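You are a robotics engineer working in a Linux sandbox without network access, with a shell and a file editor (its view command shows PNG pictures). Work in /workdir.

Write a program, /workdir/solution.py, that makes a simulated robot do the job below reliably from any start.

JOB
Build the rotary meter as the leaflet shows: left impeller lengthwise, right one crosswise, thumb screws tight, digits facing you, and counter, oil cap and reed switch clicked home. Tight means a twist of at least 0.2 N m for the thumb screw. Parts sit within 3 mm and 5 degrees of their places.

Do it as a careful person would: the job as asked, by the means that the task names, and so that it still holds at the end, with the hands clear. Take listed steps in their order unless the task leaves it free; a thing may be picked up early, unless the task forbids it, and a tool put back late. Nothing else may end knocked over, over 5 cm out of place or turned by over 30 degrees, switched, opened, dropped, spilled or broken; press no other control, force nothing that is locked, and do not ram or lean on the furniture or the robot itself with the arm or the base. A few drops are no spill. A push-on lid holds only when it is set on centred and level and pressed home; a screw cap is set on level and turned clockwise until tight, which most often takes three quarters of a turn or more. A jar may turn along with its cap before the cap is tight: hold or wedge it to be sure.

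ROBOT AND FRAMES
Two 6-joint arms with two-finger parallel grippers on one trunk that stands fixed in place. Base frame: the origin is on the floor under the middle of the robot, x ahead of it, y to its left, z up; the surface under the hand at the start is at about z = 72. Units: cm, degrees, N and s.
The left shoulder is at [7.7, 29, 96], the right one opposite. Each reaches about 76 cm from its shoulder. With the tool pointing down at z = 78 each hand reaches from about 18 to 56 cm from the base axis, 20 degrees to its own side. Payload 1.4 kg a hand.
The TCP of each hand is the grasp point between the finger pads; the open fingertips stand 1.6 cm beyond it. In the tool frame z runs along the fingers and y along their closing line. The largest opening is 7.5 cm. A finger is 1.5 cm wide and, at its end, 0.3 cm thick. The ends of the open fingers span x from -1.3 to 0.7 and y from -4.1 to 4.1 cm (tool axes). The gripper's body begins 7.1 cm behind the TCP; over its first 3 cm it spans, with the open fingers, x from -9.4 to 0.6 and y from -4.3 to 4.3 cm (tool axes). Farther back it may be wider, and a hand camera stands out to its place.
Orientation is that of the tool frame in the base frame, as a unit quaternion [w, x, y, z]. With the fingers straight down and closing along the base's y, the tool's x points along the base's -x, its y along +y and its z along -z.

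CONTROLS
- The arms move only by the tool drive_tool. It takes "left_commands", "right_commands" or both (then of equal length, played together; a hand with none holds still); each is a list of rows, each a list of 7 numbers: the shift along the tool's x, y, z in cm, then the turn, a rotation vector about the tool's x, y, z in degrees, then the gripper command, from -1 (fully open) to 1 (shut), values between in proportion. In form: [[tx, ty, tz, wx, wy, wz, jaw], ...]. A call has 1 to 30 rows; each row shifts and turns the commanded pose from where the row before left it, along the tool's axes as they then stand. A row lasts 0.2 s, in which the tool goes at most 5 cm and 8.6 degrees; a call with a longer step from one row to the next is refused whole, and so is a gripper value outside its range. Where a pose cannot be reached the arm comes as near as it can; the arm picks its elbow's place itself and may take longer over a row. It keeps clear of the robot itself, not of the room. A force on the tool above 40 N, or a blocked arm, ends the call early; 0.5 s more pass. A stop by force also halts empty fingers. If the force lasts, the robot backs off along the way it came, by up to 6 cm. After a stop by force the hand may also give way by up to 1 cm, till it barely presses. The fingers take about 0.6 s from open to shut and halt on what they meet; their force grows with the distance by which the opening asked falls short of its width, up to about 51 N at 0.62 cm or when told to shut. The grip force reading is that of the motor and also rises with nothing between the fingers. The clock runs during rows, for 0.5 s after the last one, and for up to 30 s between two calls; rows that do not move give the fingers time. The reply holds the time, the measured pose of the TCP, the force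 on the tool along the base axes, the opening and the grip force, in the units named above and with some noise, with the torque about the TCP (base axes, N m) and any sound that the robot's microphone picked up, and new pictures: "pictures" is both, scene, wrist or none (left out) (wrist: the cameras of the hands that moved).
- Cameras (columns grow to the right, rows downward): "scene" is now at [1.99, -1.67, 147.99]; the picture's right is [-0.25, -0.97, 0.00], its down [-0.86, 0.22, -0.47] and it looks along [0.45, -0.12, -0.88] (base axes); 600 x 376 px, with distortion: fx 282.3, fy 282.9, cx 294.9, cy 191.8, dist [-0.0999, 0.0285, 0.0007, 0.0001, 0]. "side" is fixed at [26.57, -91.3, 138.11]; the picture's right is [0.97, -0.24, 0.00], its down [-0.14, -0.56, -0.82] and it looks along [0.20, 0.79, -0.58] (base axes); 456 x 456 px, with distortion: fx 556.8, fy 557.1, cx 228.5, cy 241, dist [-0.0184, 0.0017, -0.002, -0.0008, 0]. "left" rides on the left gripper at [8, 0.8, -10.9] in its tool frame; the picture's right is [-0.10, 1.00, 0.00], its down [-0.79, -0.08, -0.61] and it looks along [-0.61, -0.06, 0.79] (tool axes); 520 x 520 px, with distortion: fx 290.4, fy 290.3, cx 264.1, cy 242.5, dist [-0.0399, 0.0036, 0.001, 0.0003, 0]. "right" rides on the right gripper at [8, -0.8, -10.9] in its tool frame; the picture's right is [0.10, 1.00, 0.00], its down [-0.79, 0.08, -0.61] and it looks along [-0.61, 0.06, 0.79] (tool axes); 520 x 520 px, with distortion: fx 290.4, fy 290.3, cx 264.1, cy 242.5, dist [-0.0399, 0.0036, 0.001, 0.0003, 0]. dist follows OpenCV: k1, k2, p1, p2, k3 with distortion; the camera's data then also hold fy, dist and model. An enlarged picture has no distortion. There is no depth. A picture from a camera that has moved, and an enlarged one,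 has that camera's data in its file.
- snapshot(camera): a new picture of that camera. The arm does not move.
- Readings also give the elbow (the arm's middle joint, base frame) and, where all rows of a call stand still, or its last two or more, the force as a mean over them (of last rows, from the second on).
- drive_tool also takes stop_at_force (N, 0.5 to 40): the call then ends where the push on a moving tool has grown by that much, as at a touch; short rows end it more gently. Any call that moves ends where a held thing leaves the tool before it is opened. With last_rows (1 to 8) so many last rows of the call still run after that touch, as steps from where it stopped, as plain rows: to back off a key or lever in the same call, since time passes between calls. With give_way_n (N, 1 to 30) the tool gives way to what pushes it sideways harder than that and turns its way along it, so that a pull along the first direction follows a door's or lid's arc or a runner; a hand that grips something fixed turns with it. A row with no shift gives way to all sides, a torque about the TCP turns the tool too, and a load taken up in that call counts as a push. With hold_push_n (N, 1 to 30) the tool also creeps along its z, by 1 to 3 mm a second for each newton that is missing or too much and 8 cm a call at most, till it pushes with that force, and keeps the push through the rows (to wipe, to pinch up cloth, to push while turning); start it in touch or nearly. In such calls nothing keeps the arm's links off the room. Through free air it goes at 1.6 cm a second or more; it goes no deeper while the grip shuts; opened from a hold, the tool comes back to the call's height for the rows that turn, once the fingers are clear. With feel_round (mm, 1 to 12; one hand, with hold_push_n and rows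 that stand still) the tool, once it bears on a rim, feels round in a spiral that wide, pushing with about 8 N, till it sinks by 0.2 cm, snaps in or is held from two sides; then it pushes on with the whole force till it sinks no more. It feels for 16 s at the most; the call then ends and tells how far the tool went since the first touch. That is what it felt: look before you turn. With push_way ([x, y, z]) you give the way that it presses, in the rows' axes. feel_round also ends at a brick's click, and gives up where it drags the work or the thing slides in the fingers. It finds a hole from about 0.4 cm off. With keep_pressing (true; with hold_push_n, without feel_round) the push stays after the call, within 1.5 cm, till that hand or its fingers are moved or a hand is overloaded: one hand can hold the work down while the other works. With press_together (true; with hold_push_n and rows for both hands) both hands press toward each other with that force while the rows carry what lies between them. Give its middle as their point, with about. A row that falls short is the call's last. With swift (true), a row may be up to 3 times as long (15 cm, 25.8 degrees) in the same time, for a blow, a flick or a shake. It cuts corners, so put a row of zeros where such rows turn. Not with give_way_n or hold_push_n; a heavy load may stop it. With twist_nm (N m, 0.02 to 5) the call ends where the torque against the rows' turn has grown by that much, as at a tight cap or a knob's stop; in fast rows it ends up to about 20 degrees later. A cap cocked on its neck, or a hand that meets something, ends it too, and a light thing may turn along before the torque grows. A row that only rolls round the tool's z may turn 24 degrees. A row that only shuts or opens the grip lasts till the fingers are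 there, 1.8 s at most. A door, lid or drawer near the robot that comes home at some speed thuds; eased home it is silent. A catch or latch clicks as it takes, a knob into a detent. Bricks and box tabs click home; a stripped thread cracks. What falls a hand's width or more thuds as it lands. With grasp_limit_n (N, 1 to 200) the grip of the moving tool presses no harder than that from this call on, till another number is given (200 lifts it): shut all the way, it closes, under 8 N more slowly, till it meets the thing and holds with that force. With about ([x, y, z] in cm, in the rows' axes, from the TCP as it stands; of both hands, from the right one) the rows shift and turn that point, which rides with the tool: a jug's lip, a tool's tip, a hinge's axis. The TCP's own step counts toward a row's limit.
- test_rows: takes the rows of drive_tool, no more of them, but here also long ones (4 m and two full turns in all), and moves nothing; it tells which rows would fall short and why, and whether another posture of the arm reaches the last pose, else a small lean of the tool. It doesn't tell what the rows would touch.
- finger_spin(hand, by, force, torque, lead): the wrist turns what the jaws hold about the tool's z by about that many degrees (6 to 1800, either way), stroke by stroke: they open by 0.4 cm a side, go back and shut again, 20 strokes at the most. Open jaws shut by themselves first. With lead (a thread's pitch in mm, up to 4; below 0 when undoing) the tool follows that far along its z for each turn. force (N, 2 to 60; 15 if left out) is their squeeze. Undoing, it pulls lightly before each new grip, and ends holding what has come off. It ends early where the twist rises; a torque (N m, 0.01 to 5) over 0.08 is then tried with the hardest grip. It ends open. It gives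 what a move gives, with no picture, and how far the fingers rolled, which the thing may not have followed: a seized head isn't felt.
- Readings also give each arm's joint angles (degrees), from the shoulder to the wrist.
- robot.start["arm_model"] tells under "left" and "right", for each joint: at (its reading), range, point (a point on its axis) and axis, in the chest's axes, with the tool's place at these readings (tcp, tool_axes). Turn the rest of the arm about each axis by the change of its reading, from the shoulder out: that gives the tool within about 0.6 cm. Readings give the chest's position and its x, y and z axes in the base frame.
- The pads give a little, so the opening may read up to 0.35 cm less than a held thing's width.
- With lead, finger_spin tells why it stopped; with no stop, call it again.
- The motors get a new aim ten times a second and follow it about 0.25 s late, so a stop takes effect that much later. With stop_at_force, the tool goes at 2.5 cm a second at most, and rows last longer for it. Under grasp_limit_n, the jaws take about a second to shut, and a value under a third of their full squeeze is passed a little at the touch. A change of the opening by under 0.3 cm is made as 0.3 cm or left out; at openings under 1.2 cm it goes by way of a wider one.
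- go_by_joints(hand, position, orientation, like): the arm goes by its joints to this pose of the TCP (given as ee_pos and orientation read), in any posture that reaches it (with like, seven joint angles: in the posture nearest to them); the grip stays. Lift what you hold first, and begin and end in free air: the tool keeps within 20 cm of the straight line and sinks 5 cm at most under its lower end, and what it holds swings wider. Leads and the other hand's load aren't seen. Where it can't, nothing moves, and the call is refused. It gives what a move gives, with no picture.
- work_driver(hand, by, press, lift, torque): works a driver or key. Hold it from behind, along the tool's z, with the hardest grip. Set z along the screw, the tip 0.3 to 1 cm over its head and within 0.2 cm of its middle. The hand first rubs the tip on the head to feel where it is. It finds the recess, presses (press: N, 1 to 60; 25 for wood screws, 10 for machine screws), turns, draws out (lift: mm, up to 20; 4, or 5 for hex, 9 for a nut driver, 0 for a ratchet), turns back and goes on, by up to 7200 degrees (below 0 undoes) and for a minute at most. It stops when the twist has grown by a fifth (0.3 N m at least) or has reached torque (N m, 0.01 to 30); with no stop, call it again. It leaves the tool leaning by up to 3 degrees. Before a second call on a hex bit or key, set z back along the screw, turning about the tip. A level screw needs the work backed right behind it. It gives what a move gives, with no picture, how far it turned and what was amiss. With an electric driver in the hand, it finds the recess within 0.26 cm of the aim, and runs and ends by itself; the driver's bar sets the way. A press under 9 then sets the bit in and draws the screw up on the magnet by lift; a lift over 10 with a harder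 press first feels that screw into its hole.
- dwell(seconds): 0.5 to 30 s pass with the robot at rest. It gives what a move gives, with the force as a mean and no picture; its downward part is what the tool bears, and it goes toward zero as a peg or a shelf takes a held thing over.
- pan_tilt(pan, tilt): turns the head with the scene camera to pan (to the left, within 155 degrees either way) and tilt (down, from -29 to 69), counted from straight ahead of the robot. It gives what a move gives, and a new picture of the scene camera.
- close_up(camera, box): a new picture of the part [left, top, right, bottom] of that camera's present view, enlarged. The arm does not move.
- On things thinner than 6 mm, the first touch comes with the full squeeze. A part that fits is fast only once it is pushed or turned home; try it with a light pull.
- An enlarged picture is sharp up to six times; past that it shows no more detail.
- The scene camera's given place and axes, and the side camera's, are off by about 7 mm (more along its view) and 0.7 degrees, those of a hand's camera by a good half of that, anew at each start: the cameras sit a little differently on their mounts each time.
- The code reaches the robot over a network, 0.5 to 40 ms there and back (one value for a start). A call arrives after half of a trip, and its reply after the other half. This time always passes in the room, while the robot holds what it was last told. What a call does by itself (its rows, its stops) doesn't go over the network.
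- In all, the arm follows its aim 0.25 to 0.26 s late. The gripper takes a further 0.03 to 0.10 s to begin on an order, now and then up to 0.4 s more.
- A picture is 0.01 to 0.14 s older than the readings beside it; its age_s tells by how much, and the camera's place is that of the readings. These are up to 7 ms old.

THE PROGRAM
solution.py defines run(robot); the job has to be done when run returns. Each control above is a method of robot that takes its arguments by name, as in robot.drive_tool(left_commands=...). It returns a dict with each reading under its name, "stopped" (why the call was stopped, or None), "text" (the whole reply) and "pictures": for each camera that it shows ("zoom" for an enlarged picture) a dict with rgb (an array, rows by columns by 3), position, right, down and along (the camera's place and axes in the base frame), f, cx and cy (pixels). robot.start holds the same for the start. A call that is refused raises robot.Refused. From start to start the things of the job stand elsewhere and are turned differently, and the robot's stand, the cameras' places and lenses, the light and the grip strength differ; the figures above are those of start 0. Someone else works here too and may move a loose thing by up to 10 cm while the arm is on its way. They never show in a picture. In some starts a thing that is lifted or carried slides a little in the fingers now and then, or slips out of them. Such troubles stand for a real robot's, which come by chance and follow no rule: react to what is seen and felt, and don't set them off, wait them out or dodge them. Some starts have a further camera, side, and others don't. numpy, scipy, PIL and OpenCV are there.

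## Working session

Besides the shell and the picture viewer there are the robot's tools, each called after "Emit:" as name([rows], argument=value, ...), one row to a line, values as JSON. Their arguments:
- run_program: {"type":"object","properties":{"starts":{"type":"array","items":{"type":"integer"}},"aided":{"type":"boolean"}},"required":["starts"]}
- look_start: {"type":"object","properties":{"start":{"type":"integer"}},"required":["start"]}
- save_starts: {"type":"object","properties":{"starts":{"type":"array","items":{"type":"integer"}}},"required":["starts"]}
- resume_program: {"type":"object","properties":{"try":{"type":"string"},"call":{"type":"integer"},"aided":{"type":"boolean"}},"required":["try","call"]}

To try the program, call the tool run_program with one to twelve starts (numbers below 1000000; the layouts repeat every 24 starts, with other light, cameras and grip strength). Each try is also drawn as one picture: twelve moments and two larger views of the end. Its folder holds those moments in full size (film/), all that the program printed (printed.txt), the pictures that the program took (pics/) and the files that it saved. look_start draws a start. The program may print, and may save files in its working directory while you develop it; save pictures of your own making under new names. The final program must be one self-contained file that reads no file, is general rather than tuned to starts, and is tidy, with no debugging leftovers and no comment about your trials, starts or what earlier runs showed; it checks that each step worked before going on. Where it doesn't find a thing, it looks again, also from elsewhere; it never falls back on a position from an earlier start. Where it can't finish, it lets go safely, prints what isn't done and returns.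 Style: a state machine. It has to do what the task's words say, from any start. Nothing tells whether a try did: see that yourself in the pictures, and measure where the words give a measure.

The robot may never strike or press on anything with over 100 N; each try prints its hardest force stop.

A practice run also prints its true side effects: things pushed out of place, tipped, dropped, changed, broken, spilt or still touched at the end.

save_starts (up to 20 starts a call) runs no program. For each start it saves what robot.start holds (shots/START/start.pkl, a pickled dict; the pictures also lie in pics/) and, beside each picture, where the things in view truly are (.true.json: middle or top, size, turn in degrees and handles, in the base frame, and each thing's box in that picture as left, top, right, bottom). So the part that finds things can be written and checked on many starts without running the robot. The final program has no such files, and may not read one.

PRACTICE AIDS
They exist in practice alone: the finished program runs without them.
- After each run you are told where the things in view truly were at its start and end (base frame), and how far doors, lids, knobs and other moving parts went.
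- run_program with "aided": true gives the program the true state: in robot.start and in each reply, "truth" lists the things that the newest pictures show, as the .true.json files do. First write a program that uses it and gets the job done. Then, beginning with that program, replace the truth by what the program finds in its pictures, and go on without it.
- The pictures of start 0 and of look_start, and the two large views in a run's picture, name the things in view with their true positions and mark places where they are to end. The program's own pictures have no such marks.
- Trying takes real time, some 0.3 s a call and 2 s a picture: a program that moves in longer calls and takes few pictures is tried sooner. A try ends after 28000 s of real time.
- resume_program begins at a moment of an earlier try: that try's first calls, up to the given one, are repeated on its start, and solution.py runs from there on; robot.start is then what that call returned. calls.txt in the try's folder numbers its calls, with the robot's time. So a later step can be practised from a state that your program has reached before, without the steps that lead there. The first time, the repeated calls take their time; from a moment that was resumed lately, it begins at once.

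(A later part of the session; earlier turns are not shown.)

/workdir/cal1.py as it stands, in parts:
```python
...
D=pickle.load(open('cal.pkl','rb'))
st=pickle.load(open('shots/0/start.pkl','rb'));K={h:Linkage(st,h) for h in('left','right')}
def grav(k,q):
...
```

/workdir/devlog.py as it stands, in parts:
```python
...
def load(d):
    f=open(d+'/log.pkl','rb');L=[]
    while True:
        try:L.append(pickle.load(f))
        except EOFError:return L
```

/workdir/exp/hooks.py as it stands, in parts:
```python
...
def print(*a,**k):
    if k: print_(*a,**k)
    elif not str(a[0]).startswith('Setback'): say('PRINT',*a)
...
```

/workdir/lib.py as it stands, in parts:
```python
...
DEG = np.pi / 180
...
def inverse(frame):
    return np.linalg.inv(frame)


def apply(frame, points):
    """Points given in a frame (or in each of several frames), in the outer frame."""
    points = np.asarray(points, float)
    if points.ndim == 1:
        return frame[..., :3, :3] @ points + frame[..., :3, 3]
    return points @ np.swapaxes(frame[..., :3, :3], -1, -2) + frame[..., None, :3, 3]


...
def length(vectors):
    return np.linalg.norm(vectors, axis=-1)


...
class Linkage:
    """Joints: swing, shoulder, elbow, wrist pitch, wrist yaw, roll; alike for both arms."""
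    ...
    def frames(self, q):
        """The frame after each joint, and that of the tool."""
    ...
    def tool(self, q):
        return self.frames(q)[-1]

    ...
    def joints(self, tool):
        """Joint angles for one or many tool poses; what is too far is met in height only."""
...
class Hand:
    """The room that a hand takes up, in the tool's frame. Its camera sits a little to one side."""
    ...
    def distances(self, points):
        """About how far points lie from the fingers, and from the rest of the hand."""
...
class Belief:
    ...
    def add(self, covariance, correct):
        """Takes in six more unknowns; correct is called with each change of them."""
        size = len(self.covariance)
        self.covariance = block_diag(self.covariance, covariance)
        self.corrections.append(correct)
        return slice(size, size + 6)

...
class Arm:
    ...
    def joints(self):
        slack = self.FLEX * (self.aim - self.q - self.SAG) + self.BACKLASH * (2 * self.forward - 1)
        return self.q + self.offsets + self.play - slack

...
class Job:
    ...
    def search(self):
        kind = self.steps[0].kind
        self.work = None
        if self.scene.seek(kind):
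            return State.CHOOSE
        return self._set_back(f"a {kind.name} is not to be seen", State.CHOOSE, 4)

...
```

```bash
cd /workdir && cat > pr.py <<'E'
from lib import *
import pickle
am,out=pickle.load(open('runs/024_start30/probe.pkl','rb'))
st=pickle.load(open('shots/0/start.pkl','rb'))
K={h:Linkage(st,h) for h in('left','right')}
print(K['left'].base,K['right'].base)
D=[]
for h,P,t in out:
    m=re.search(r'fall short: row ([\d, ]+)',t)
    bad=set(map(int,m.group(1).replace(' ','').split(','))) if m else set()
    D.append((h,P,np.array([i+1 in bad for i in range(len(P))]),t))
pickle.dump(D,open('probeD.pkl','wb'))
for h,P,b,t in D[:40]:
    if b.any():
        i=b[7:].argmax()+7;q=K[h].joints(P[i]);F=K[h].frames(q)
        print(h[0],''.join('x' if v else '.' for v in b),np.round(q/DEG),P[i][:3,3].round(0),'wr',F[3][:3,3].round(0),F[4][:3,3].round(0))
E
./py pr.py
```

```text
[ 6.012  29.9876 96.02  ] [  5.988  -30.0124  96.02  ]
r ................xxxxxxxxxxxxx [ 73.  13. 130.  -5. -16.  13.] [21.  7. 85.] wr [ 14.  -4. 106.] [ 15.   1. 100.]
r .....................xxxxxxxx [-25.   7. 146.  32. -37.  88.] [ 21. -44.  80.] wr [ 26. -39. 103.] [ 25. -39.  96.]
r .......xxxxxxxxxxxxxxxxxxxxxx [ 68. -24. 142.  64. -52.  47.] [ 21. -23.  94.] wr [ 12. -15. 114.] [ 12. -16. 107.]
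r ........................xxxxx [ 48.  33. 118.  37. -28.  33.] [ 28. -15.  77.] wr [28. -5. 99.] [28. -6. 92.]
r ..........xxxxxxxxxxxxxxxxxxx [ 40. -25. 140.  54. -16.  20.] [ 20. -22.  91.] wr [ 18. -20. 115.] [ 19. -19. 108.]
r .........................xxxx [-54.  17. 143.  17.  14. -27.] [ 20. -46.  76.] wr [ 20. -49. 100.] [ 20. -50.  93.]
r .............xxxxxxxxxxxxxxxx [ 79.  28.  98.  27.  -4. -53.] [19. 15. 88.] wr [ 13.   7. 110.] [ 14.  10. 104.]
r ..............xxxxxxxxxxxxxxx [ 63.  -2. 131.  56. -21. 111.] [ 18. -10.  87.] wr [ 17.  -9. 111.] [ 17.  -9. 104.]
r ....................xxxxxxxxx [ 61.  30. 125. -17.  12.  58.] [22. 13. 81.] wr [21. -3. 99.] [24.  2. 94.]
r ..........................xxx [ 40.  33. 131.  37. -16.  41.] [ 20. -20.  75.] wr [ 28. -12.  96.] [ 26. -13.  90.]
r .....................xxxxxxxx [ 73.  51.  74.  32. -15.  20.] [24. 19. 80.] wr [ 20.  14. 104.] [20. 17. 97.]
r .....................xxxxxxxx [ 57.  17. 132.  11. -20.  37.] [27. -4. 80.] wr [ 21.  -7. 104.] [22. -5. 97.]
r ....................xxxxxxxxx [ 59.   4. 163. -27. -23.  90.] [24. -5. 81.] wr [ 14. -17. 100.] [ 16. -13.  94.]
r ....................xxxxxxxxx [ 58.  19. 132.  -7.   3.  22.] [24.  4. 81.] wr [ 21.  -7. 103.] [23. -3. 97.]
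```

View /workdir/start0/pics/000_side.png

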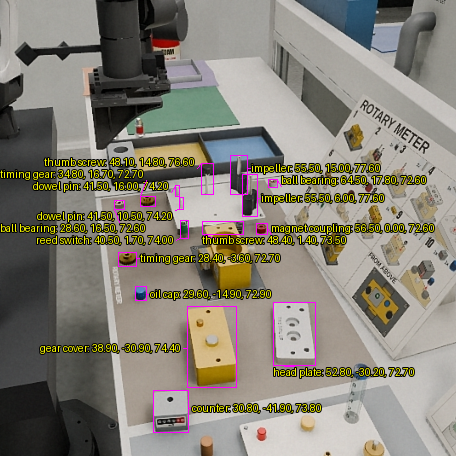

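```bash
cd /workdir && cat > pr2.py <<'E'
from lib import *
import pickle
from scipy.optimize import minimize
D=pickle.load(open('probeD.pkl','rb'))
st=pickle.load(open('shots/0/start.pkl','rb'))
K={h:Linkage(st,h) for h in('left','right')}
M=np.diag([1,-1,1,1.])
T=[];B=[];W=[]
for h,P,b,t in D:
    if 'other arm' in t: continue
    P=P[7:];b=b[7:]
    if h=='left': P=M@P@M
    n=b.argmax() if b.any() else 99
    for i in range(len(P)):
        if i<=n+1: T.append(P[i]);B.append(b[i])
T=np.array(T);B=np.array(B);k=K['right'];Q=k.joints(T);F=k.frames(Q)
pickle.dump((T,B,Q),open('probeT.pkl','wb'))
print(len(T),B.sum())
# first failing poses
first=np.where(B&~np.r_[False,B[:-1]])[0]
first=[i for i in first if T[i][2,3]<93.5]
H=Hand(7.5,1)
def box(p): return length(np.maximum(np.stack([p[...,0]-15.7,p[...,2]-85.2],-1),0))
pts=dict(tips=H.tips,heel=np.array([(-9.4,y,z) for y in(-4.3,4.3) for z in (-5,-7,-9)]),front=np.array([(.6,y,z) for y in(-4.3,4.3) for z in (-7,-9)]),cam=H.camera[None,:3,3])
for i in first[:90]:
    d={n:box(apply(T[i],p)).min() for n,p in pts.items()}
    print(np.round(Q[i]/DEG).astype(int),T[i][:3,3].round(0).astype(int),' '.join(f'{n} {v:.1f}' for n,v in d.items()),'cam',apply(T[i],H.camera[:3,3]).round(0).astype(int))
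E
./py pr2.py
```

```text
13707 665
[ 73  13 130  -5 -16  13] [21  7 85] tips 2.3 heel 10.2 front 4.2 cam 2.4 cam [13 -5 88]
[-25   7 146  32 -37  88] [ 21 -44  80] tips 1.0 heel 4.9 front 3.7 cam 10.5 cam [ 26 -31  84]
[ 48  33 118  37 -28  33] [ 28 -15  77] tips 11.1 heel 17.7 front 8.3 cam 1.8 cam [ 17 -13  87]
[ 40 -25 140  54 -16  20] [ 20 -22  91] tips 4.8 heel 16.0 front 11.5 cam 14.8 cam [  9 -25 100]
[-54  17 143  17  14 -27] [ 20 -46  76] tips 2.3 heel 8.5 front 0.0 cam 0.8 cam [  9 -44  86]
[ 79  28  98  27  -4 -53] [19 15 88] tips 0.7 heel 7.6 front 7.1 cam 14.3 cam [24  4 97]
[ 63  -2 131  56 -21 111] [ 18 -10  87] tips 0.0 heel 10.5 front 7.9 cam 9.6 cam [ 9 -2 95]
[ 61  30 125 -17  12  58] [22 13 81] tips 4.7 heel 14.2 front 4.8 cam 1.7 cam [12  4 87]
[ 40  33 131  37 -16  41] [ 20 -20  75] tips 3.7 heel 14.3 front 4.5 cam 1.7 cam [ 13 -16  87]
[ 73  51  74  32 -15  20] [24 19 80] tips 5.3 heel 8.9 front 2.1 cam 1.4 cam [15  9 87]
[ 57  17 132  11 -20  37] [27 -4 80] tips 10.1 heel 15.2 front 5.5 cam 1.0 cam [14 -8 86]
[ 59   4 163 -27 -23  90] [24 -5 81] tips 7.2 heel 7.3 front 0.4 cam 1.0 cam [10 -3 86]
[ 58  19 132  -7   3  22] [24  4 81] tips 6.1 heel 12.9 front 4.3 cam 0.4 cam [16 -7 86]
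[ 53  30 122   4  16  38] [23  4 78] tips 5.6 heel 14.9 front 5.4 cam 1.4 cam [15 -4 87]
[ 69  15 116  33  -6  57] [17  4 86] tips 0.2 heel 12.1 front 6.6 cam 9.8 cam [ 7 -1 95]
[ 55  29 126  19   2  21] [21 -5 75] tips 2.3 heel 10.2 front 1.8 cam 0.8 cam [ 14 -12  86]
[  74    1  145   -4    6 -106] [19  5 87] tips 2.9 heel 2.2 front 5.8 cam 16.5 cam [27 -2 98]
[ 77  50  61  61  12 -92] [18 19 86] tips 1.0 heel 6.8 front 7.6 cam 16.9 cam [29 17 96]
[ 19  19 144  11   8  -2] [ 26 -21  75] tips 8.2 heel 16.8 front 7.5 cam 1.7 cam [ 17 -27  86]
[ 53  16 128  43   5 -79] [ 23 -12  81] tips 3.8 heel 1.9 front 6.4 cam 16.9 cam [ 31 -17  92]
[ 56  28 146 -35  12  79] [20  5 78] tips 3.4 heel 10.9 front 1.4 cam 1.2 cam [10  0 86]
[ 71  19 120  20  -4 -85] [24  6 84] tips 6.4 heel 1.7 front 6.9 cam 17.7 cam [30 -1 96]
[ 81  16 128  23 -52 -73] [26 -2 91] tips 10.8 heel 0.8 front 9.4 cam 20.1 cam [ 22  -6 104]
[ 28   0 146  37  10 -60] [ 21 -23  81] tips 1.4 heel 3.6 front 3.9 cam 9.8 cam [ 23 -33  91]
[65 46 91 41 -7 75] [22  9 76] tips 4.9 heel 13.4 front 3.6 cam 1.5 cam [12 10 87]
[ 24  25 143  20   0  43] [ 21 -20  74] tips 2.8 heel 13.0 front 3.9 cam 1.5 cam [ 14 -17  87]
[ 48  -8 153   8   4 -22] [ 23 -12  82] tips 3.5 heel 6.4 front 2.6 cam 4.5 cam [ 18 -25  89]
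[-51 -11 140  48   1  15] [ 18 -42  87] tips 0.1 heel 7.4 front 8.6 cam 13.1 cam [ 13 -34  98]
[ 53  32 121  12   5  58] [24  2 76] tips 7.5 heel 16.5 front 6.5 cam 1.4 cam [14 -1 87]
[  9  20 146  10  11  25] [ 26 -22  75] tips 8.2 heel 17.3 front 7.7 cam 1.5 cam [ 16 -23  87]
[ 83   3 127  36 -30  -3] [18 -4 89] tips 0.3 heel 7.8 front 7.4 cam 12.4 cam [ 12 -15  98]
[ 45  29 135  11   7  87] [22 -5 74] tips 3.0 heel 10.5 front 3.1 cam 1.5 cam [15 -2 87]
[ 74  53  69  20 -28  33] [28 25 84] tips 10.7 heel 15.5 front 6.2 cam 0.6 cam [16 16 86]
[ 14 -12 159   1 -30  25] [ 30 -31  83] tips 13.7 heel 18.7 front 8.9 cam 1.6 cam [ 17 -25  86]
[ 41  13 146 -11  18  30] [25 -4 80] tips 7.2 heel 15.8 front 6.1 cam 1.0 cam [ 15 -13  86]
[ 73  17 124  22 -21 -74] [26  0 85] tips 8.4 heel 0.3 front 7.2 cam 17.7 cam [28 -6 98]
[ 79   5 134  24 -26 -54] [22 -4 87] tips 3.7 heel 2.5 front 5.9 cam 15.1 cam [ 22 -12  99]
[ 41  39 142 -41  23  89] [27  3 76] tips 9.1 heel 15.2 front 7.0 cam 2.0 cam [17 -1 86]
[-15  24 155 -11  36  35] [ 28 -24  76] tips 9.9 heel 13.6 front 6.4 cam 2.0 cam [ 17 -24  86]
[75 50 71 23 -9 14] [22 24 83] tips 3.0 heel 9.1 front 3.2 cam 2.2 cam [16 12 87]
[ 43  17 147  14  -4  54] [ 19 -15  75] tips 2.1 heel 11.3 front 1.5 cam 1.0 cam [ 10 -13  86]
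[ 70  26 118  23 -40  25] [26 -1 82] tips 9.6 heel 10.2 front 2.7 cam 1.8 cam [14 -7 87]
[ 60   5 124  49  -6  89] [17 -4 87] tips 0.0 heel 10.5 front 8.6 cam 12.7 cam [ 8 -1 98]
[ 38   9 130  41  41 -61] [20 -9 85] tips 0.5 heel 10.6 front 7.1 cam 11.2 cam [ 26 -22  89]
[ 42 -12 153  46 -31 -43] [ 22 -31  87] tips 2.4 heel 1.7 front 6.7 cam 16.2 cam [ 18 -33 101]
[ 68  -7 157  -7 -24  43] [20 -6 83] tips 3.3 heel 10.8 front 2.2 cam 0.5 cam [  7 -12  86]
[ 28 -12 138  59   9 -11] [ 17 -22  89] tips 2.9 heel 11.3 front 11.0 cam 15.7 cam [ 13 -29 101]
[ 75  34 103  16 -30  69] [23 14 82] tips 7.0 heel 12.6 front 2.8 cam 0.8 cam [ 9 11 86]
[ 84  34  88  55 -14 -67] [18  9 87] tips 0.2 heel 4.2 front 8.2 cam 16.8 cam [ 23   5 100]
[-26  11 141  43 -17 108] [ 22 -39  79] tips 2.9 heel 2.4 front 6.5 cam 15.7 cam [ 31 -30  87]
[ 46  -2 146  29  -8  75] [ 20 -13  82] tips 2.2 heel 9.8 front 3.2 cam 6.9 cam [10 -9 92]
[-53  15 146   9   1  -6] [ 19 -48  76] tips 0.4 heel 5.8 front 0.0 cam 0.9 cam [ 11 -41  86]
[ 69 -21 147  33 -14 -22] [ 18 -13  88] tips 0.0 heel 8.3 front 7.6 cam 11.6 cam [ 15 -24  97]
[ 26 -21 146  59 -12 101] [ 19 -23  87] tips 0.2 heel 9.0 front 8.6 cam 11.5 cam [ 16 -12  97]
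[ 66  48  90  17 -17  99] [28 19 78] tips 10.5 heel 13.6 front 5.9 cam 1.0 cam [16 21 86]
[-64  -8 159   3   5  74] [ 22 -50  82] tips 3.6 heel 0.0 front 2.3 cam 11.0 cam [ 25 -39  92]
[ 33  14 157 -14   0  83] [ 26 -12  76] tips 7.9 heel 10.7 front 4.3 cam 1.1 cam [16 -8 86]
[ 41  27 126  45 -25  64] [ 24 -19  78] tips 6.2 heel 15.2 front 5.7 cam 1.6 cam [ 15 -11  87]
[ 42  18 145 -18  30  37] [23  0 81] tips 5.5 heel 15.4 front 6.2 cam 1.5 cam [ 14 -11  87]
[66 55 82 24  3 86] [22 20 75] tips 4.6 heel 13.2 front 3.7 cam 0.9 cam [13 18 86]
[ 67  -3 133  48 -19   3] [ 18 -14  88] tips 0.0 heel 6.8 front 8.0 cam 13.8 cam [ 12 -21  99]
[ -5 -11 144  52 -13 -32] [ 19 -37  87] tips 0.2 heel 10.4 front 8.2 cam 15.2 cam [ 13 -39 100]
[ 75  -2 147   3 -21 -74] [23 -3 87] tips 6.2 heel 1.8 front 5.6 cam 15.8 cam [ 25 -13  98]
[ 48  10 143  -4   5  10] [25 -5 80] tips 7.1 heel 12.9 front 4.8 cam 1.1 cam [ 17 -15  86]
[ 28  10 154   3  -3  52] [ 24 -18  76] tips 6.2 heel 12.8 front 3.9 cam 0.7 cam [ 13 -15  86]
[ 39  -8 140  49   6 -39] [ 19 -20  86] tips 0.0 heel 6.9 front 8.1 cam 12.6 cam [ 19 -30  97]
[67 38 81 59  2  6] [20  6 86] tips 0.6 heel 8.3 front 8.0 cam 12.5 cam [17 -2 98]
[ 54  39 105  27 -10  55] [29  2 76] tips 12.8 heel 20.1 front 10.3 cam 1.8 cam [17  1 85]
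[  5  -5 159 -11  21  12] [ 31 -21  82] tips 15.2 heel 20.2 front 10.7 cam 2.0 cam [ 18 -25  86]
[73 38 83 44 -7 62] [18 15 85] tips 0.8 heel 11.8 front 5.7 cam 9.0 cam [ 7 11 94]
[ 57 -13 154   6  -6  92] [20 -4 86] tips 2.2 heel 8.2 front 4.3 cam 9.6 cam [ 8 -4 95]
[ 50  45 107  30  10  59] [23  1 73] tips 6.0 heel 16.7 front 7.3 cam 1.0 cam [16  0 86]
[ 62 -10 141  29  -6  89] [17 -4 88] tips 0.0 heel 9.4 front 7.7 cam 12.6 cam [ 6 -3 98]
[ 50   6 146  -4   4  21] [24 -5 81] tips 5.9 heel 13.0 front 4.1 cam 1.4 cam [ 14 -14  87]
[ 83  14 117  32 -35  21] [18  2 88] tips 0.2 heel 9.4 front 6.3 cam 8.3 cam [ 8 -7 94]
[ 68 -27 139  53 -23   4] [ 18 -17  93] tips 4.8 heel 13.5 front 12.3 cam 16.0 cam [ 10 -26 101]
[ 29  30 139  20  -5  -8] [ 22 -23  73] tips 3.5 heel 11.8 front 4.2 cam 1.8 cam [ 17 -27  86]
[-39 -10 140  55   2 -83] [ 18 -44  87] tips 0.5 heel 9.3 front 9.1 cam 13.3 cam [ 12 -52  99]
[ 83  31  93  62 -10 -76] [17  5 87] tips 0.4 heel 4.7 front 8.9 cam 17.0 cam [ 24   4 100]
[ 64  -2 133  36 -12  -2] [ 20 -10  87] tips 1.0 heel 8.1 front 7.4 cam 11.4 cam [ 14 -19  97]
[ 74  51  79  20 -11 -17] [25 20 79] tips 5.7 heel 3.1 front 2.1 cam 6.5 cam [22  7 86]
[62 30 98 46 22 -6] [18  4 85] tips 0.0 heel 7.9 front 7.7 cam 9.8 cam [19 -7 95]
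[ 70  40 100  21 -11  70] [21 14 78] tips 4.6 heel 11.7 front 1.8 cam 1.1 cam [ 9 11 86]
[ 57  44 100  42 -10  36] [25 -2 75] tips 7.2 heel 15.5 front 6.2 cam 1.4 cam [16 -4 87]
[ 46  -4 154  -4   7  -3] [24 -9 82] tips 4.9 heel 10.3 front 3.3 cam 1.6 cam [ 16 -21  87]
[ 74  10 124   9  -2 -29] [19  7 88] tips 0.4 heel 10.2 front 6.7 cam 9.2 cam [20 -6 93]
[ 69  -6 135  32 -17  85] [17 -3 88] tips 0.3 heel 11.1 front 7.7 cam 10.7 cam [ 5 -3 96]
[ 47  31 141  22 -32  12] [ 22 -24  75] tips 4.4 heel 9.5 front 1.6 cam 1.1 cam [ 13 -24  86]
[ 67  34 107   1   4  35] [22 16 82] tips 3.5 heel 12.2 front 4.1 cam 1.6 cam [13  5 87]
[ -3  28 142  16   3  17] [ 24 -29  73] tips 6.2 heel 16.1 front 7.0 cam 1.2 cam [ 17 -27  86]
```

```bash
cd /workdir && cat > pr3.py <<'E'
from lib import *
import pickle
T,B,Q=pickle.load(open('probeT.pkl','rb'))
st=pickle.load(open('shots/0/start.pkl','rb'));k=Linkage(st,'right')
H=Hand(7.5,1)
edge=np.array([(15.7,y,85.2) for y in np.arange(-70,70,1.)])
f,r=H.distances(apply(inverse(T),edge));e=np.minimum(f,r).min(1)
def box(p): return length(np.maximum(np.stack([p[...,0]-15.7,p[...,2]-85.2],-1),0))
c=box(apply(T,np.vstack([H.tips,H.corners]))).min(1)
d=np.minimum(e,c)
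for a in np.arange(-1,5,.25):
    s=(d>=a)&(d<a+.25);print(a,s.sum(),B[s].sum())
cam=apply(T,H.camera[:3,3]);F=k.frames(Q)
for i in np.where(B&(d>1.5))[0]:
    print(np.round(Q[i]/DEG).astype(int),T[i][:3,3].round(0).astype(int),round(d[i],1),'cam',cam[i].round(0).astype(int),round(length(cam[i]-k.base),1),'el',F[2][i][:3,3].round(),'wr',F[3][i][:3,3].round())
print('largest ok swings',np.sort(Q[~B][:,0]/DEG)[-200::10].round())
E
./py pr3.py
```

```text
-1.0 43 18
-0.75 49 36
-0.5 81 54
-0.25 152 118
0.0 459 278
0.25 159 82
0.5 220 38
0.75 272 4
1.0 309 0
1.25 333 2
1.5 335 2
1.75 393 2
2.0 363 1
2.25 411 0
2.5 396 1
2.75 405 1
3.0 397 2
3.25 462 5
3.5 413 3
3.75 384 5
4.0 408 2
4.25 403 0
4.5 380 0
4.75 409 1
[ 68 -24 142  64 -52  47] [ 21 -23  94] 5.4 cam [  6 -24  97] 5.9 el [  3. -38. 120.] wr [ 12. -15. 114.]
[ 68 -23 144  61 -52  47] [ 21 -23  93] 4.9 cam [  6 -24  96] 5.9 el [  3. -38. 120.] wr [ 12. -15. 113.]
[ 40 -25 140  54 -16  20] [ 20 -22  91] 3.5 cam [  9 -25 100] 7.4 el [ -1. -36. 120.] wr [ 18. -20. 115.]
[ 40 -24 142  52 -16  20] [ 20 -22  90] 3.2 cam [  9 -25  99] 6.9 el [ -1. -36. 120.] wr [ 18. -20. 114.]
[-58 -25 141  63  36   3] [ 21 -35  94] 4.0 cam [ 10 -31 103] 8.1 el [  1. -22. 120.] wr [ 14. -43. 115.]
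[-58 -24 142  61  36   3] [ 21 -35  93] 3.4 cam [ 10 -31 102] 7.2 el [  1. -22. 120.] wr [ 14. -43. 114.]
[ 28 -12 138  59   9 -11] [ 17 -22  89] 2.2 cam [ 13 -29 101] 8.3 el [  3. -32. 122.] wr [ 23. -21. 113.]
[ 28 -11 139  56   9 -11] [ 17 -22  88] 1.7 cam [ 13 -29 100] 7.7 el [  3. -32. 122.] wr [ 23. -21. 112.]
[ 68 -27 139  53 -23   4] [ 18 -17  93] 4.2 cam [ 10 -26 101] 7.7 el [  2. -39. 119.] wr [ 11. -16. 116.]
[ 68 -27 141  50 -23   4] [ 18 -17  92] 3.4 cam [ 10 -26 100] 7.1 el [  2. -39. 120.] wr [ 11. -16. 115.]
[ 27 -17 138  67 -11  -8] [ 17 -29  91] 2.7 cam [ 11 -31 104] 9.7 el [  1. -33. 121.] wr [ 22. -22. 114.]
[ 27 -16 140  65 -11  -8] [ 17 -29  90] 2.0 cam [ 11 -31 103] 8.8 el [  1. -32. 121.] wr [ 22. -22. 113.]
[ 29 -15 137  57 -25   3] [ 22 -29  91] 4.0 cam [ 12 -29 102] 8.7 el [  2. -32. 122.] wr [ 23. -21. 114.]
[ 29 -14 139  55 -25   3] [ 22 -29  90] 3.9 cam [ 12 -29 101] 8.0 el [  2. -32. 122.] wr [ 23. -21. 113.]
[ 27 -25 144  38  16  -3] [ 22 -17  90] 3.8 cam [ 13 -27  97] 7.9 el [ -2. -34. 120.] wr [ 19. -23. 113.]
[ 27 -25 146  35  16  -3] [ 22 -17  89] 3.3 cam [ 13 -27  96] 7.9 el [ -2. -34. 120.] wr [ 19. -23. 112.]
[-59 -19 142  73  31  21] [ 18 -31  94] 3.9 cam [ 12 -29 107] 12.8 el [  3. -24. 121.] wr [ 15. -45. 113.]
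[-59 -18 143  71  31  21] [ 18 -31  93] 3.2 cam [ 12 -29 106] 12.0 el [  3. -25. 121.] wr [ 15. -45. 112.]
[-70 -18 139  65  40  -1] [ 20 -37  94] 3.9 cam [  9 -33 103] 8.5 el [  4. -24. 121.] wr [ 12. -47. 114.]
[-70 -17 141  62  40  -1] [ 20 -37  93] 3.5 cam [  9 -33 102] 7.6 el [  4. -25. 121.] wr [ 12. -47. 113.]
[ 34  -2 138  57 -18  17] [ 19 -26  87] 1.5 cam [ 11 -25  99] 8.1 el [  7. -29. 122.] wr [ 25. -18. 109.]
[ -8 -10 137  58  13  -4] [ 21 -29  89] 3.7 cam [ 12 -32 101] 8.2 el [  3. -30. 122.] wr [ 26. -33. 112.]
[ -8  -9 138  55  13  -4] [ 21 -29  88] 3.7 cam [ 12 -32 100] 7.7 el [  4. -30. 122.] wr [ 26. -33. 111.]
[-26 -24 139  55 -13  15] [ 19 -39  91] 3.7 cam [ 12 -31 100] 7.3 el [ -2. -26. 120.] wr [ 21. -37. 115.]
[-26 -23 141  52 -13  15] [ 19 -39  90] 2.9 cam [ 12 -31  99] 6.8 el [ -2. -26. 120.] wr [ 21. -37. 114.]
[  2 -21 144  54 -16  32] [ 20 -32  88] 2.0 cam [ 11 -25  98] 7.4 el [ -1. -30. 121.] wr [ 22. -29. 112.]
largest ok swings [77. 77. 78. 78. 79. 79. 79. 79. 80. 80. 80. 81. 82. 83. 83. 83. 84. 84.
 84. 86.]
```

```bash
cd /workdir && sh sb.sh 023_start38 | head -30; grep -n "reach" runs/023_start38/out.txt | head; cat sb.sh ckl.py mv.py
```

```text
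== 38_start*
112:	TEXT #118 t236 ["right hand out of reach, approached as far as the arm can: row 14 (row 14: the arm would meet the robot's body; short by 3.4 cm and 0.0 degrees)"]
113:SETBACK #118 t236 the right arm was stopped: out of reach
118:	TEXT #123 t243 ["right hand out of reach, approached as far as the arm can: row 3 (row 3: the arm would meet the robot's body; short by 0.9 cm and 1.0 degrees)"]
119:SETBACK #123 t243 the right arm was stopped: out of reach
124:	TEXT #128 t249 ["right hand out of reach, approached as far as the arm can: row 3 (row 3: the arm would meet the robot's body; short by 0.5 cm and 0.0 degrees)"]
125:SETBACK #128 t249 the right arm was stopped: out of reach
for d in runs/$1_start*; do echo == ${d#*start}; grep -E "SETBACK|END|MISSING \['|leaflet False|Error|TEXT" $d/out.txt | grep -v "heard: snap'\]$" | sed 's/SETBACK //; s/; the commanded pose is now the measured one//' | cut -c1-170; done
# from ckl import *; m,job=ckload('019_9','178_choose')  (run's own code, or src=path)
import sys,glob,os,types,pickle
sys.path.insert(0,'/workdir')
def ckload(run,name,src=None):
    d=os.path.abspath(glob.glob('/workdir/runs/'+run.replace('_','_start'))[0]);os.makedirs('/tmp/ckw',exist_ok=True);os.chdir('/tmp/ckw')
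    m=types.ModuleType('sol');sys.modules['sol']=m;exec(open(src or d+'/solution.py').read(),m.__dict__)
    class R: n=0;last={}
    m.G_.robot=R();job,st=m.ck_load(R(),glob.glob(d+'/ck/'+name+'*')[0]);os.chdir('/workdir');return m,job
from dev import *
a=sys.argv;d=glob.glob('runs/'+a[1].replace('_','_start'))[0];h=a[2]
for m in moves(d,h):
    if int(a[3])<=m['n']<=int(a[4]):
        ex=[l for l in m['r']['text'].split('\n') if not l.startswith(('left_','right_','left joints','right joints','t:','chest','head p'))]
        print(re.sub(' +',' ',' '.join(map(str,(m['n'],len(m['A']),'t%.1f'%m['r']['t'],'aim',m['A'][-1].round(1),'lag',(m['A'][-1]-m['q']).round(1),'pre',(m['A'][max(-2,-len(m['A']))]-m['q']).round(1),m['r'][h+'_ee_pos'],'F',m['r'][h+'_ft_force'],ex or '')))))grep: runs/023_start38_start*/out.txt: No such file or directory
```

```bash
cd /workdir && sed -n 100,126p runs/023_start38/out.txt | cut -c1-220; ./py mv.py 023_38 right 115 128; ls runs/023_start38/ck | tail -12
```

```text
INSERT #111 t224
	= mat [-0.16 -0.05 -0.02 -0.39 0.18 0.08] TRUE [-27.7 -15.5 1.2] foot -0.1 yaw 150 tilt 91 belief [-27.94 -16.16 1.06] yaw -30 tilt 90
PRESS #112 t227
	= mat [-0.28 -0.15 -0.02 -0.62 0.39 0.16] TRUE [-27.7 -15.5 1.2] foot -0.1 yaw 150 tilt 91 belief [-27.84 -16.28 1.06] yaw -30 tilt 90
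RELEASE #113 t228
CHECK #115 t232
	#116 r impeller m0.76 n265 s1.0 [-0.24 -0.01 -0.05 0.51 0.58 0.33] 
SETBACK #116 t232 the impeller has to be taken anew
	= mat [-0.05 0.02 -0. 0.64 0.48 0.26] TRUE [-27.7 -15.5 1.1] foot 0.0 yaw 150 tilt 90 belief [-28.01 -16.06 1.14] yaw -30 tilt 89
CHOOSE #116 t232
PLAN impeller -> right impeller right c3.5 w0.78 pinch [0. 0. 8.2] rel60 [79. 72. 57. 52. -31. -67.] [0. 34. 113. 14. 59. -69.]
APPROACH #116 t232
	TEXT #118 t236 ["right hand out of reach, approached as far as the arm can: row 14 (row 14: the arm would meet the robot's body; short by 3.4 cm and 0.0 degrees)"]
SETBACK #118 t236 the right arm was stopped: out of reach
RECOVER #118 t236
CHOOSE #121 t240
PLAN impeller -> right impeller right c3.5 w0.78 pinch [0. 0. 8.2] rel60 [79. 72. 57. 52. -31. -67.] [0. 34. 113. 14. 59. -69.]
APPROACH #121 t240
	TEXT #123 t243 ["right hand out of reach, approached as far as the arm can: row 3 (row 3: the arm would meet the robot's body; short by 0.9 cm and 1.0 degrees)"]
SETBACK #123 t243 the right arm was stopped: out of reach
RECOVER #123 t243
CHOOSE #126 t247
PLAN impeller -> right impeller right c3.5 w0.78 pinch [0. 0. 8.2] rel60 [79. 72. 57. 52. -31. -67.] [0. 34. 113. 14. 59. -69.]
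APPROACH #126 t247
	TEXT #128 t249 ["right hand out of reach, approached as far as the arm can: row 3 (row 3: the arm would meet the robot's body; short by 0.5 cm and 0.0 degrees)"]
SETBACK #128 t249 the right arm was stopped: out of reach
GIVE_UP #128 t249
115 9 t231.6 aim [ 50.1 66.7 50.3 68.1 41.4 -104.2] lag [ 0. -0.6 0.1 0.3 0. 0.1] pre [ 0. -2.7 0.2 1.6 0. 0.1] [32.02, 13.19, 77.46] F [0.5, 0.4, -0.5] 
117 1 t233.1 aim [ 50. 66.9 50.1 67.6 41.4 -104.3] lag [ 0.1 -0.4 0. -0.3 0.1 -0. ] pre [ 0.1 -0.4 0. -0.3 0.1 -0. ] [32.09, 13.17, 77.47] F [-1.6, -0.9, 0.7] 
118 21 t236.4 aim [ 80.5 64.7 58.3 54. -32.6 -67.4] lag [ -0.3 5.5 11. -17.7 -0.1 -0.1] pre [ 0.2 7.6 11.9 -18.8 -1.3 0.8] [25.97, 16.21, 89.12] F [0.8, 0.3, 2.2] ["right hand out of reach, approached as far as the arm can: row 14 (row 14: the arm would meet the robot's body; short by 3.4 cm and 0.0 degrees)"]
119 5 t237.9 aim [ 80.5 64.1 58.6 53.6 -32.6 -67.4] lag [ -0.3 5.2 10.2 -16.9 0.3 -0.2] pre [ -0.3 5.2 10.2 -16.9 0.3 -0.2] [26.06, 16.2, 88.93] F [0.7, 0.5, 1.8] 
120 1 t238.7 aim [ 80.8 58.6 48. 70.5 -32.9 -67.2] lag [ 0.1 -0.3 -0.1 -0.2 -0. 0.1] pre [ 0.1 -0.3 -0.1 -0.2 -0. 0.1] [26.16, 16.17, 88.96] F [0.1, -3.8, -0.3] 
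121 6 t240.4 aim [ 80.8 57.1 48.1 71.1 -32.9 -67.4] lag [-0. -0.7 0. -0.3 -0. -0.2] pre [ 0.5 -2.8 0.9 1. -0.1 -1. ] [26.04, 16.15, 89.93] F [-0.1, 2.3, -0.5] 
122 1 t241.5 aim [ 80.8 57.4 48.1 71.1 -32.9 -67.4] lag [-0. -0.5 0.2 -0.4 -0. -0.1] pre [-0. -0.5 0.2 -0.4 -0. -0.1] [26.03, 16.17, 89.92] F [-0.3, 0.9, -0.6] 
123 11 t242.8 aim [ 80.4 64.7 58.3 54. -32.5 -67.5] lag [ 0.1 5.6 8.6 -16.3 -0.4 0.1] pre [ -0.4 7.7 9.4 -17.5 0.8 -0.8] [26.27, 15.62, 88.04] F [-0.9, 1.9, 1.5] ["right hand out of reach, approached as far as the arm can: row 3 (row 3: the arm would meet the robot's body; short by 0.9 cm and 1.0 degrees)"]
124 5 t244.3 aim [ 80.4 64. 58.6 53.6 -32.5 -67.5] lag [ 0.1 4.8 8.9 -16.5 -0.4 0.1] pre [ 0.1 4.8 8.9 -16.5 -0.4 0.1] [26.3, 15.66, 87.86] F [0.0, -1.6, 1.6] 
125 1 t245.1 aim [ 80.3 58.8 49.8 69.7 -32.1 -67.7] lag [-0.1 -0.4 -0. -0.4 0.1 -0.1] pre [-0.1 -0.4 -0. -0.4 0.1 -0.1] [26.24, 15.66, 87.91] F [-0.8, -3.1, -0.3] 
126 6 t246.8 aim [ 80.3 57.3 49.8 70.4 -32.1 -67.8] lag [-0.1 -0.2 -0.3 0.1 0.1 -0.1] pre [-0.6 -2.3 0.5 1.4 0.1 -1. ] [26.25, 15.71, 89.16] F [-1.1, -3.1, 0.6] 
127 1 t247.9 aim [ 80.4 57. 50.2 70. -32.2 -67.7] lag [ 0. -0.5 0.2 -0.4 -0.1 -0.1] pre [ 0. -0.5 0.2 -0.4 -0.1 -0.1] [26.26, 15.72, 89.16] F [0.0, -3.1, 0.0] 
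128 11 t249.0 aim [ 80.3 64.7 58.3 54. -32.6 -67.4] lag [ -0. 5.5 9.2 -16.1 0.1 0.1] pre [ 0. 7.6 10. -17.2 -1.2 0.9] [26.38, 15.93, 88.37] F [0.3, -0.4, 1.4] ["right hand out of reach, approached as far as the arm can: row 3 (row 3: the arm would meet the robot's body; short by 0.5 cm and 0.0 degrees)"]
111_insert.pkl
116_choose.pkl
121_choose.pkl
126_choose.pkl
34_choose.pkl
40_grasp.pkl
53_insert.pkl
78_choose.pkl
81_grasp.pkl
94_choose.pkl
99_grasp.pkl
```

```bash
cd /workdir && cat > pr4.py <<'E'
from lib import *
import pickle
T,B,Q=pickle.load(open('probeT.pkl','rb'))
st=pickle.load(open('shots/0/start.pkl','rb'));k=Linkage(st,'right')
def links(Q):
    F=k.frames(Q);P=np.stack([F[i][...,:3,3] for i in (1,2,3,4,6)],-2)
    return np.concatenate([P[...,:-1,:]*(1-s)+P[...,1:,:]*s for s in np.linspace(0,1,12)],-2)
d=length(links(Q)[...,:2]).min(-1)
o=np.argsort(d)
seen=set()
for i in o[:400]:
    key=round(Q[i,0],4)
    if (key,B[i]) in seen: continue
    seen.add((key,B[i]));print(round(d[i],1),B[i],(Q[i]/DEG).round(),T[i][:3,3].round())
q=np.array([80.5,59,47.5,71.5,-32.6,-67.4])*DEG
print(length(links(q)[:,:2]).min(),[f[:3,3].round(1) for f in k.frames(q)])
for q in (q,np.array([80.4,64.7,58.3,54,-32.5,-67.5])*DEG):
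    H=Hand(3.2,1);P=apply(k.tool(q),np.vstack([H.tips,H.corners]));
    dd=length(np.maximum(P[:,::2]-(15.7,85.2),0));print(dd.min(),P[dd.argmin()],k.tool(q)[:3,3])
E
./py pr4.py
```

```text
4.9 True [ 92.  36.  96.  33. -33. -74.] [17. 14. 87.]
5.0 False [ 92.  30.  87.  47. -33. -74.] [17. 14. 94.]
8.1 True [ 86.  32.  91.  39. -27.  -7.] [17. 11. 88.]
8.1 False [ 86.  30.  89.  43. -27.  -7.] [17. 11. 90.]
9.0 False [ 84.  31.  77.  70. -14. -67.] [18.  9. 94.]
9.0 True [ 84.  34.  88.  55. -14. -67.] [18.  9. 87.]
9.2 False [ 84.  51.  52.  71. -16. -31.] [18. 15. 90.]
9.2 True [ 84.  51.  57.  66. -16. -31.] [18. 15. 88.]
9.3 False [ 84.  37.  68.  61. -13. -38.] [17. 15. 94.]
9.3 True [ 84.  38.  78.  48. -13. -38.] [17. 15. 88.]
9.5 True [ 83.  15. 118.  30. -35.  21.] [18.  2. 87.]
9.5 False [ 83.  13. 116.  34. -35.  21.] [18.  2. 89.]
9.7 False [ 83.  39.  85.  48. -53. -79.] [27. 11. 94.]
9.7 True [ 83.  41.  88.  43. -53. -79.] [27. 11. 91.]
9.7 False [ 83.  25. 109.  34. -26. -93.] [22.  7. 87.]
9.7 True [ 83.  26. 110.  32. -26. -93.] [22.  7. 86.]
9.8 False [ 83.  -1. 119.  48. -30.  -3.] [18. -4. 94.]
9.8 True [ 83.   3. 127.  36. -30.  -3.] [18. -4. 89.]
10.4 True [ 82.  48.  71.  42. -31.   4.] [21. 17. 85.]
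10.4 False [ 82.  47.  68.  46. -31.   4.] [21. 17. 87.]
10.7 False [ 81.  44.  61.  59. -18.  19.] [17. 17. 91.]
10.7 True [ 81.  44.  67.  53. -18.  19.] [17. 17. 88.]
10.7 False [ 81.  15. 127.  26. -52. -73.] [26. -2. 92.]
10.7 True [ 81.  16. 128.  23. -52. -73.] [26. -2. 91.]
11.0 False [ 81.  -2. 135.  21. -33. -63.] [23. -3. 92.]
11.0 True [ 81.   5. 141.   7. -33. -63.] [23. -3. 87.]
11.0 True [ 80.  27. 115.  10. -35. -52.] [25.  8. 86.]
11.0 False [ 80.  24. 114.  14. -35. -52.] [25.  8. 88.]
11.1 False [ 80.   4. 121.  31.  -4. -75.] [18.  4. 91.]
11.1 True [ 80.   8. 127.  22.  -4. -75.] [18.  4. 87.]
11.1 False [ 80.   6. 122.  54. -37. -39.] [22. -9. 93.]
11.1 True [ 80.  14. 129.  39. -37. -39.] [22. -9. 87.]
11.2 False [ 80.  36.  84.  31. -14. -67.] [23. 19. 90.]
11.3 True [ 80.  39.  88.  23. -14. -67.] [23. 19. 86.]
11.3 False [ 84. -16. 141.  18. -20. -65.] [19. -1. 94.]
11.3 True [ 84.  -8. 150.   1. -20. -65.] [19. -1. 88.]
11.5 False [ 79.  41.  62.  71. -20. -56.] [23. 12. 94.]
11.5 True [ 79.  45.  77.  53. -20. -56.] [23. 12. 85.]
11.5 False [ 79.  24.  89.  39.  -4. -53.] [19. 15. 94.]
11.6 True [ 79.  28.  98.  27.  -4. -53.] [19. 15. 88.]
11.6 False [ 79.   2. 130.  32. -26. -54.] [22. -4. 90.]
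11.6 True [ 79.   5. 134.  24. -26. -54.] [22. -4. 87.]
11.7 False [ 84.  -7. 146.  22. -26. -78.] [20. -6. 88.]
11.7 True [ 84.  -5. 147.  19. -26. -78.] [20. -6. 87.]
11.8 True [ 79.  38.  96.   9. -23.  39.] [20. 20. 83.]
11.8 False [ 79.  36.  94.  13. -23.  39.] [20. 20. 85.]
11.8 False [ 79.  11. 125.  18. -27. -32.] [22.  2. 88.]
11.8 True [ 79.  15. 128.  11. -27. -32.] [22.  2. 85.]
12.0 True [  78.   22.  111.   24.    5. -100.] [18. 13. 86.]
12.0 False [  78.   20.  108.   28.    5. -100.] [18. 13. 88.]
12.2 False [ 78.  19. 103.  19.  -8. -52.] [21. 15. 93.]
12.2 True [ 78.  26. 111.   4.  -8. -52.] [21. 15. 86.]
12.2 False [ 78.  34.  77.  83. -20. -80.] [23.  3. 94.]
12.2 True [ 78.  41.  90.  64. -20. -80.] [23.  3. 84.]
12.4 False [ 77.  31.  99.  25. -20. -38.] [24. 12. 86.]
12.4 True [ 77.  33. 100.  21. -20. -38.] [24. 12. 84.]
12.5 False [  77.   41.   80.   37.  -13. -100.] [26. 19. 88.]
12.6 True [  77.   43.   83.   31.  -13. -100.] [26. 19. 85.]
12.6 False [ 77.  51.  39.  81.  12. -92.] [18. 19. 94.]
12.6 True [ 77.  50.  61.  61.  12. -92.] [18. 19. 86.]
12.7 True [ 77.  32. 102.  53. -18. -70.] [22.  0. 84.]
12.7 False [ 77.  31. 102.  55. -18. -70.] [22.  0. 85.]
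12.9 False [ 76.  30.  97.  32. -32.   4.] [24.  9. 87.]
12.9 True [ 76.  33. 100.  26. -32.   4.] [24.  9. 84.]
13.0 False [ 76.   0. 131.  26.  -2. -92.] [19.  2. 89.]
13.0 True [ 76.   3. 133.  21.  -2. -92.] [19.  2. 87.]
13.0 False [ 76.  21. 111.  11. -31. -68.] [28. 10. 92.]
13.0 True [ 76.  27. 115.   1. -31. -68.] [28. 10. 87.]
13.1 False [ 76.  34.  87.  32. -20. -18.] [24. 15. 89.]
13.1 True [ 76.  40.  94.  18. -20. -18.] [24. 15. 82.]
13.2 True [ 76.  11. 128.  10. -16.  41.] [17.  6. 85.]
13.2 False [ 76.   4. 118.  27. -16.  41.] [17.  6. 92.]
13.3 False [ 76.  -2. 128.  37. -15. -14.] [18. -5. 89.]
13.3 True [ 76.  -1. 130.  35. -15. -14.] [18. -5. 88.]
13.3 False [ 75.  23.  99.  44. -32.   6.] [23.  4. 90.]
13.3 True [ 75.  29. 106.  32. -32.   6.] [23.  4. 84.]
13.4 True [ 75.  27. 110.   4.   6. -74.] [21. 17. 86.]
13.4 False [ 75.  26. 109.   6.   6. -74.] [21. 17. 87.]
13.4 False [ 75.  13. 104.  78. -10. -68.] [19. -8. 94.]
13.4 True [ 75.  21. 116.  59. -10. -68.] [19. -8. 85.]
13.4 False [ 75.  -6. 141.   5.  -1. -70.] [19.  3. 90.]
13.4 True [ 75.  -1. 145.  -4.  -1. -70.] [19.  3. 87.]
13.5 False [75. 40. 63. 81. -6.  2.] [17.  6. 93.]
13.5 True [75. 42. 74. 68. -6.  2.] [17.  6. 87.]
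13.5 False [ 75.  30. 100.  24. -30.  69.] [23. 14. 86.]
10.875787313978764 [array([  6., -30.,  96.]), array([  6.3, -28. ,  96. ]), array([ 10.1,  -5.7, 109.6]), array([ 14.2,  19.1, 108.4]), array([ 14.3,  19.4, 101. ]), array([ 14.3,  19.4, 101. ]), array([26.3, 16.1, 89.1])]
2.6748091821571904 [15.1569744  17.99414799 87.87480918] [26.26060413 16.079058   89.14439068]
0.0 [15.25509631 18.18515478 78.43928602] [26.35697694 16.24698607 79.6889854 ]
```

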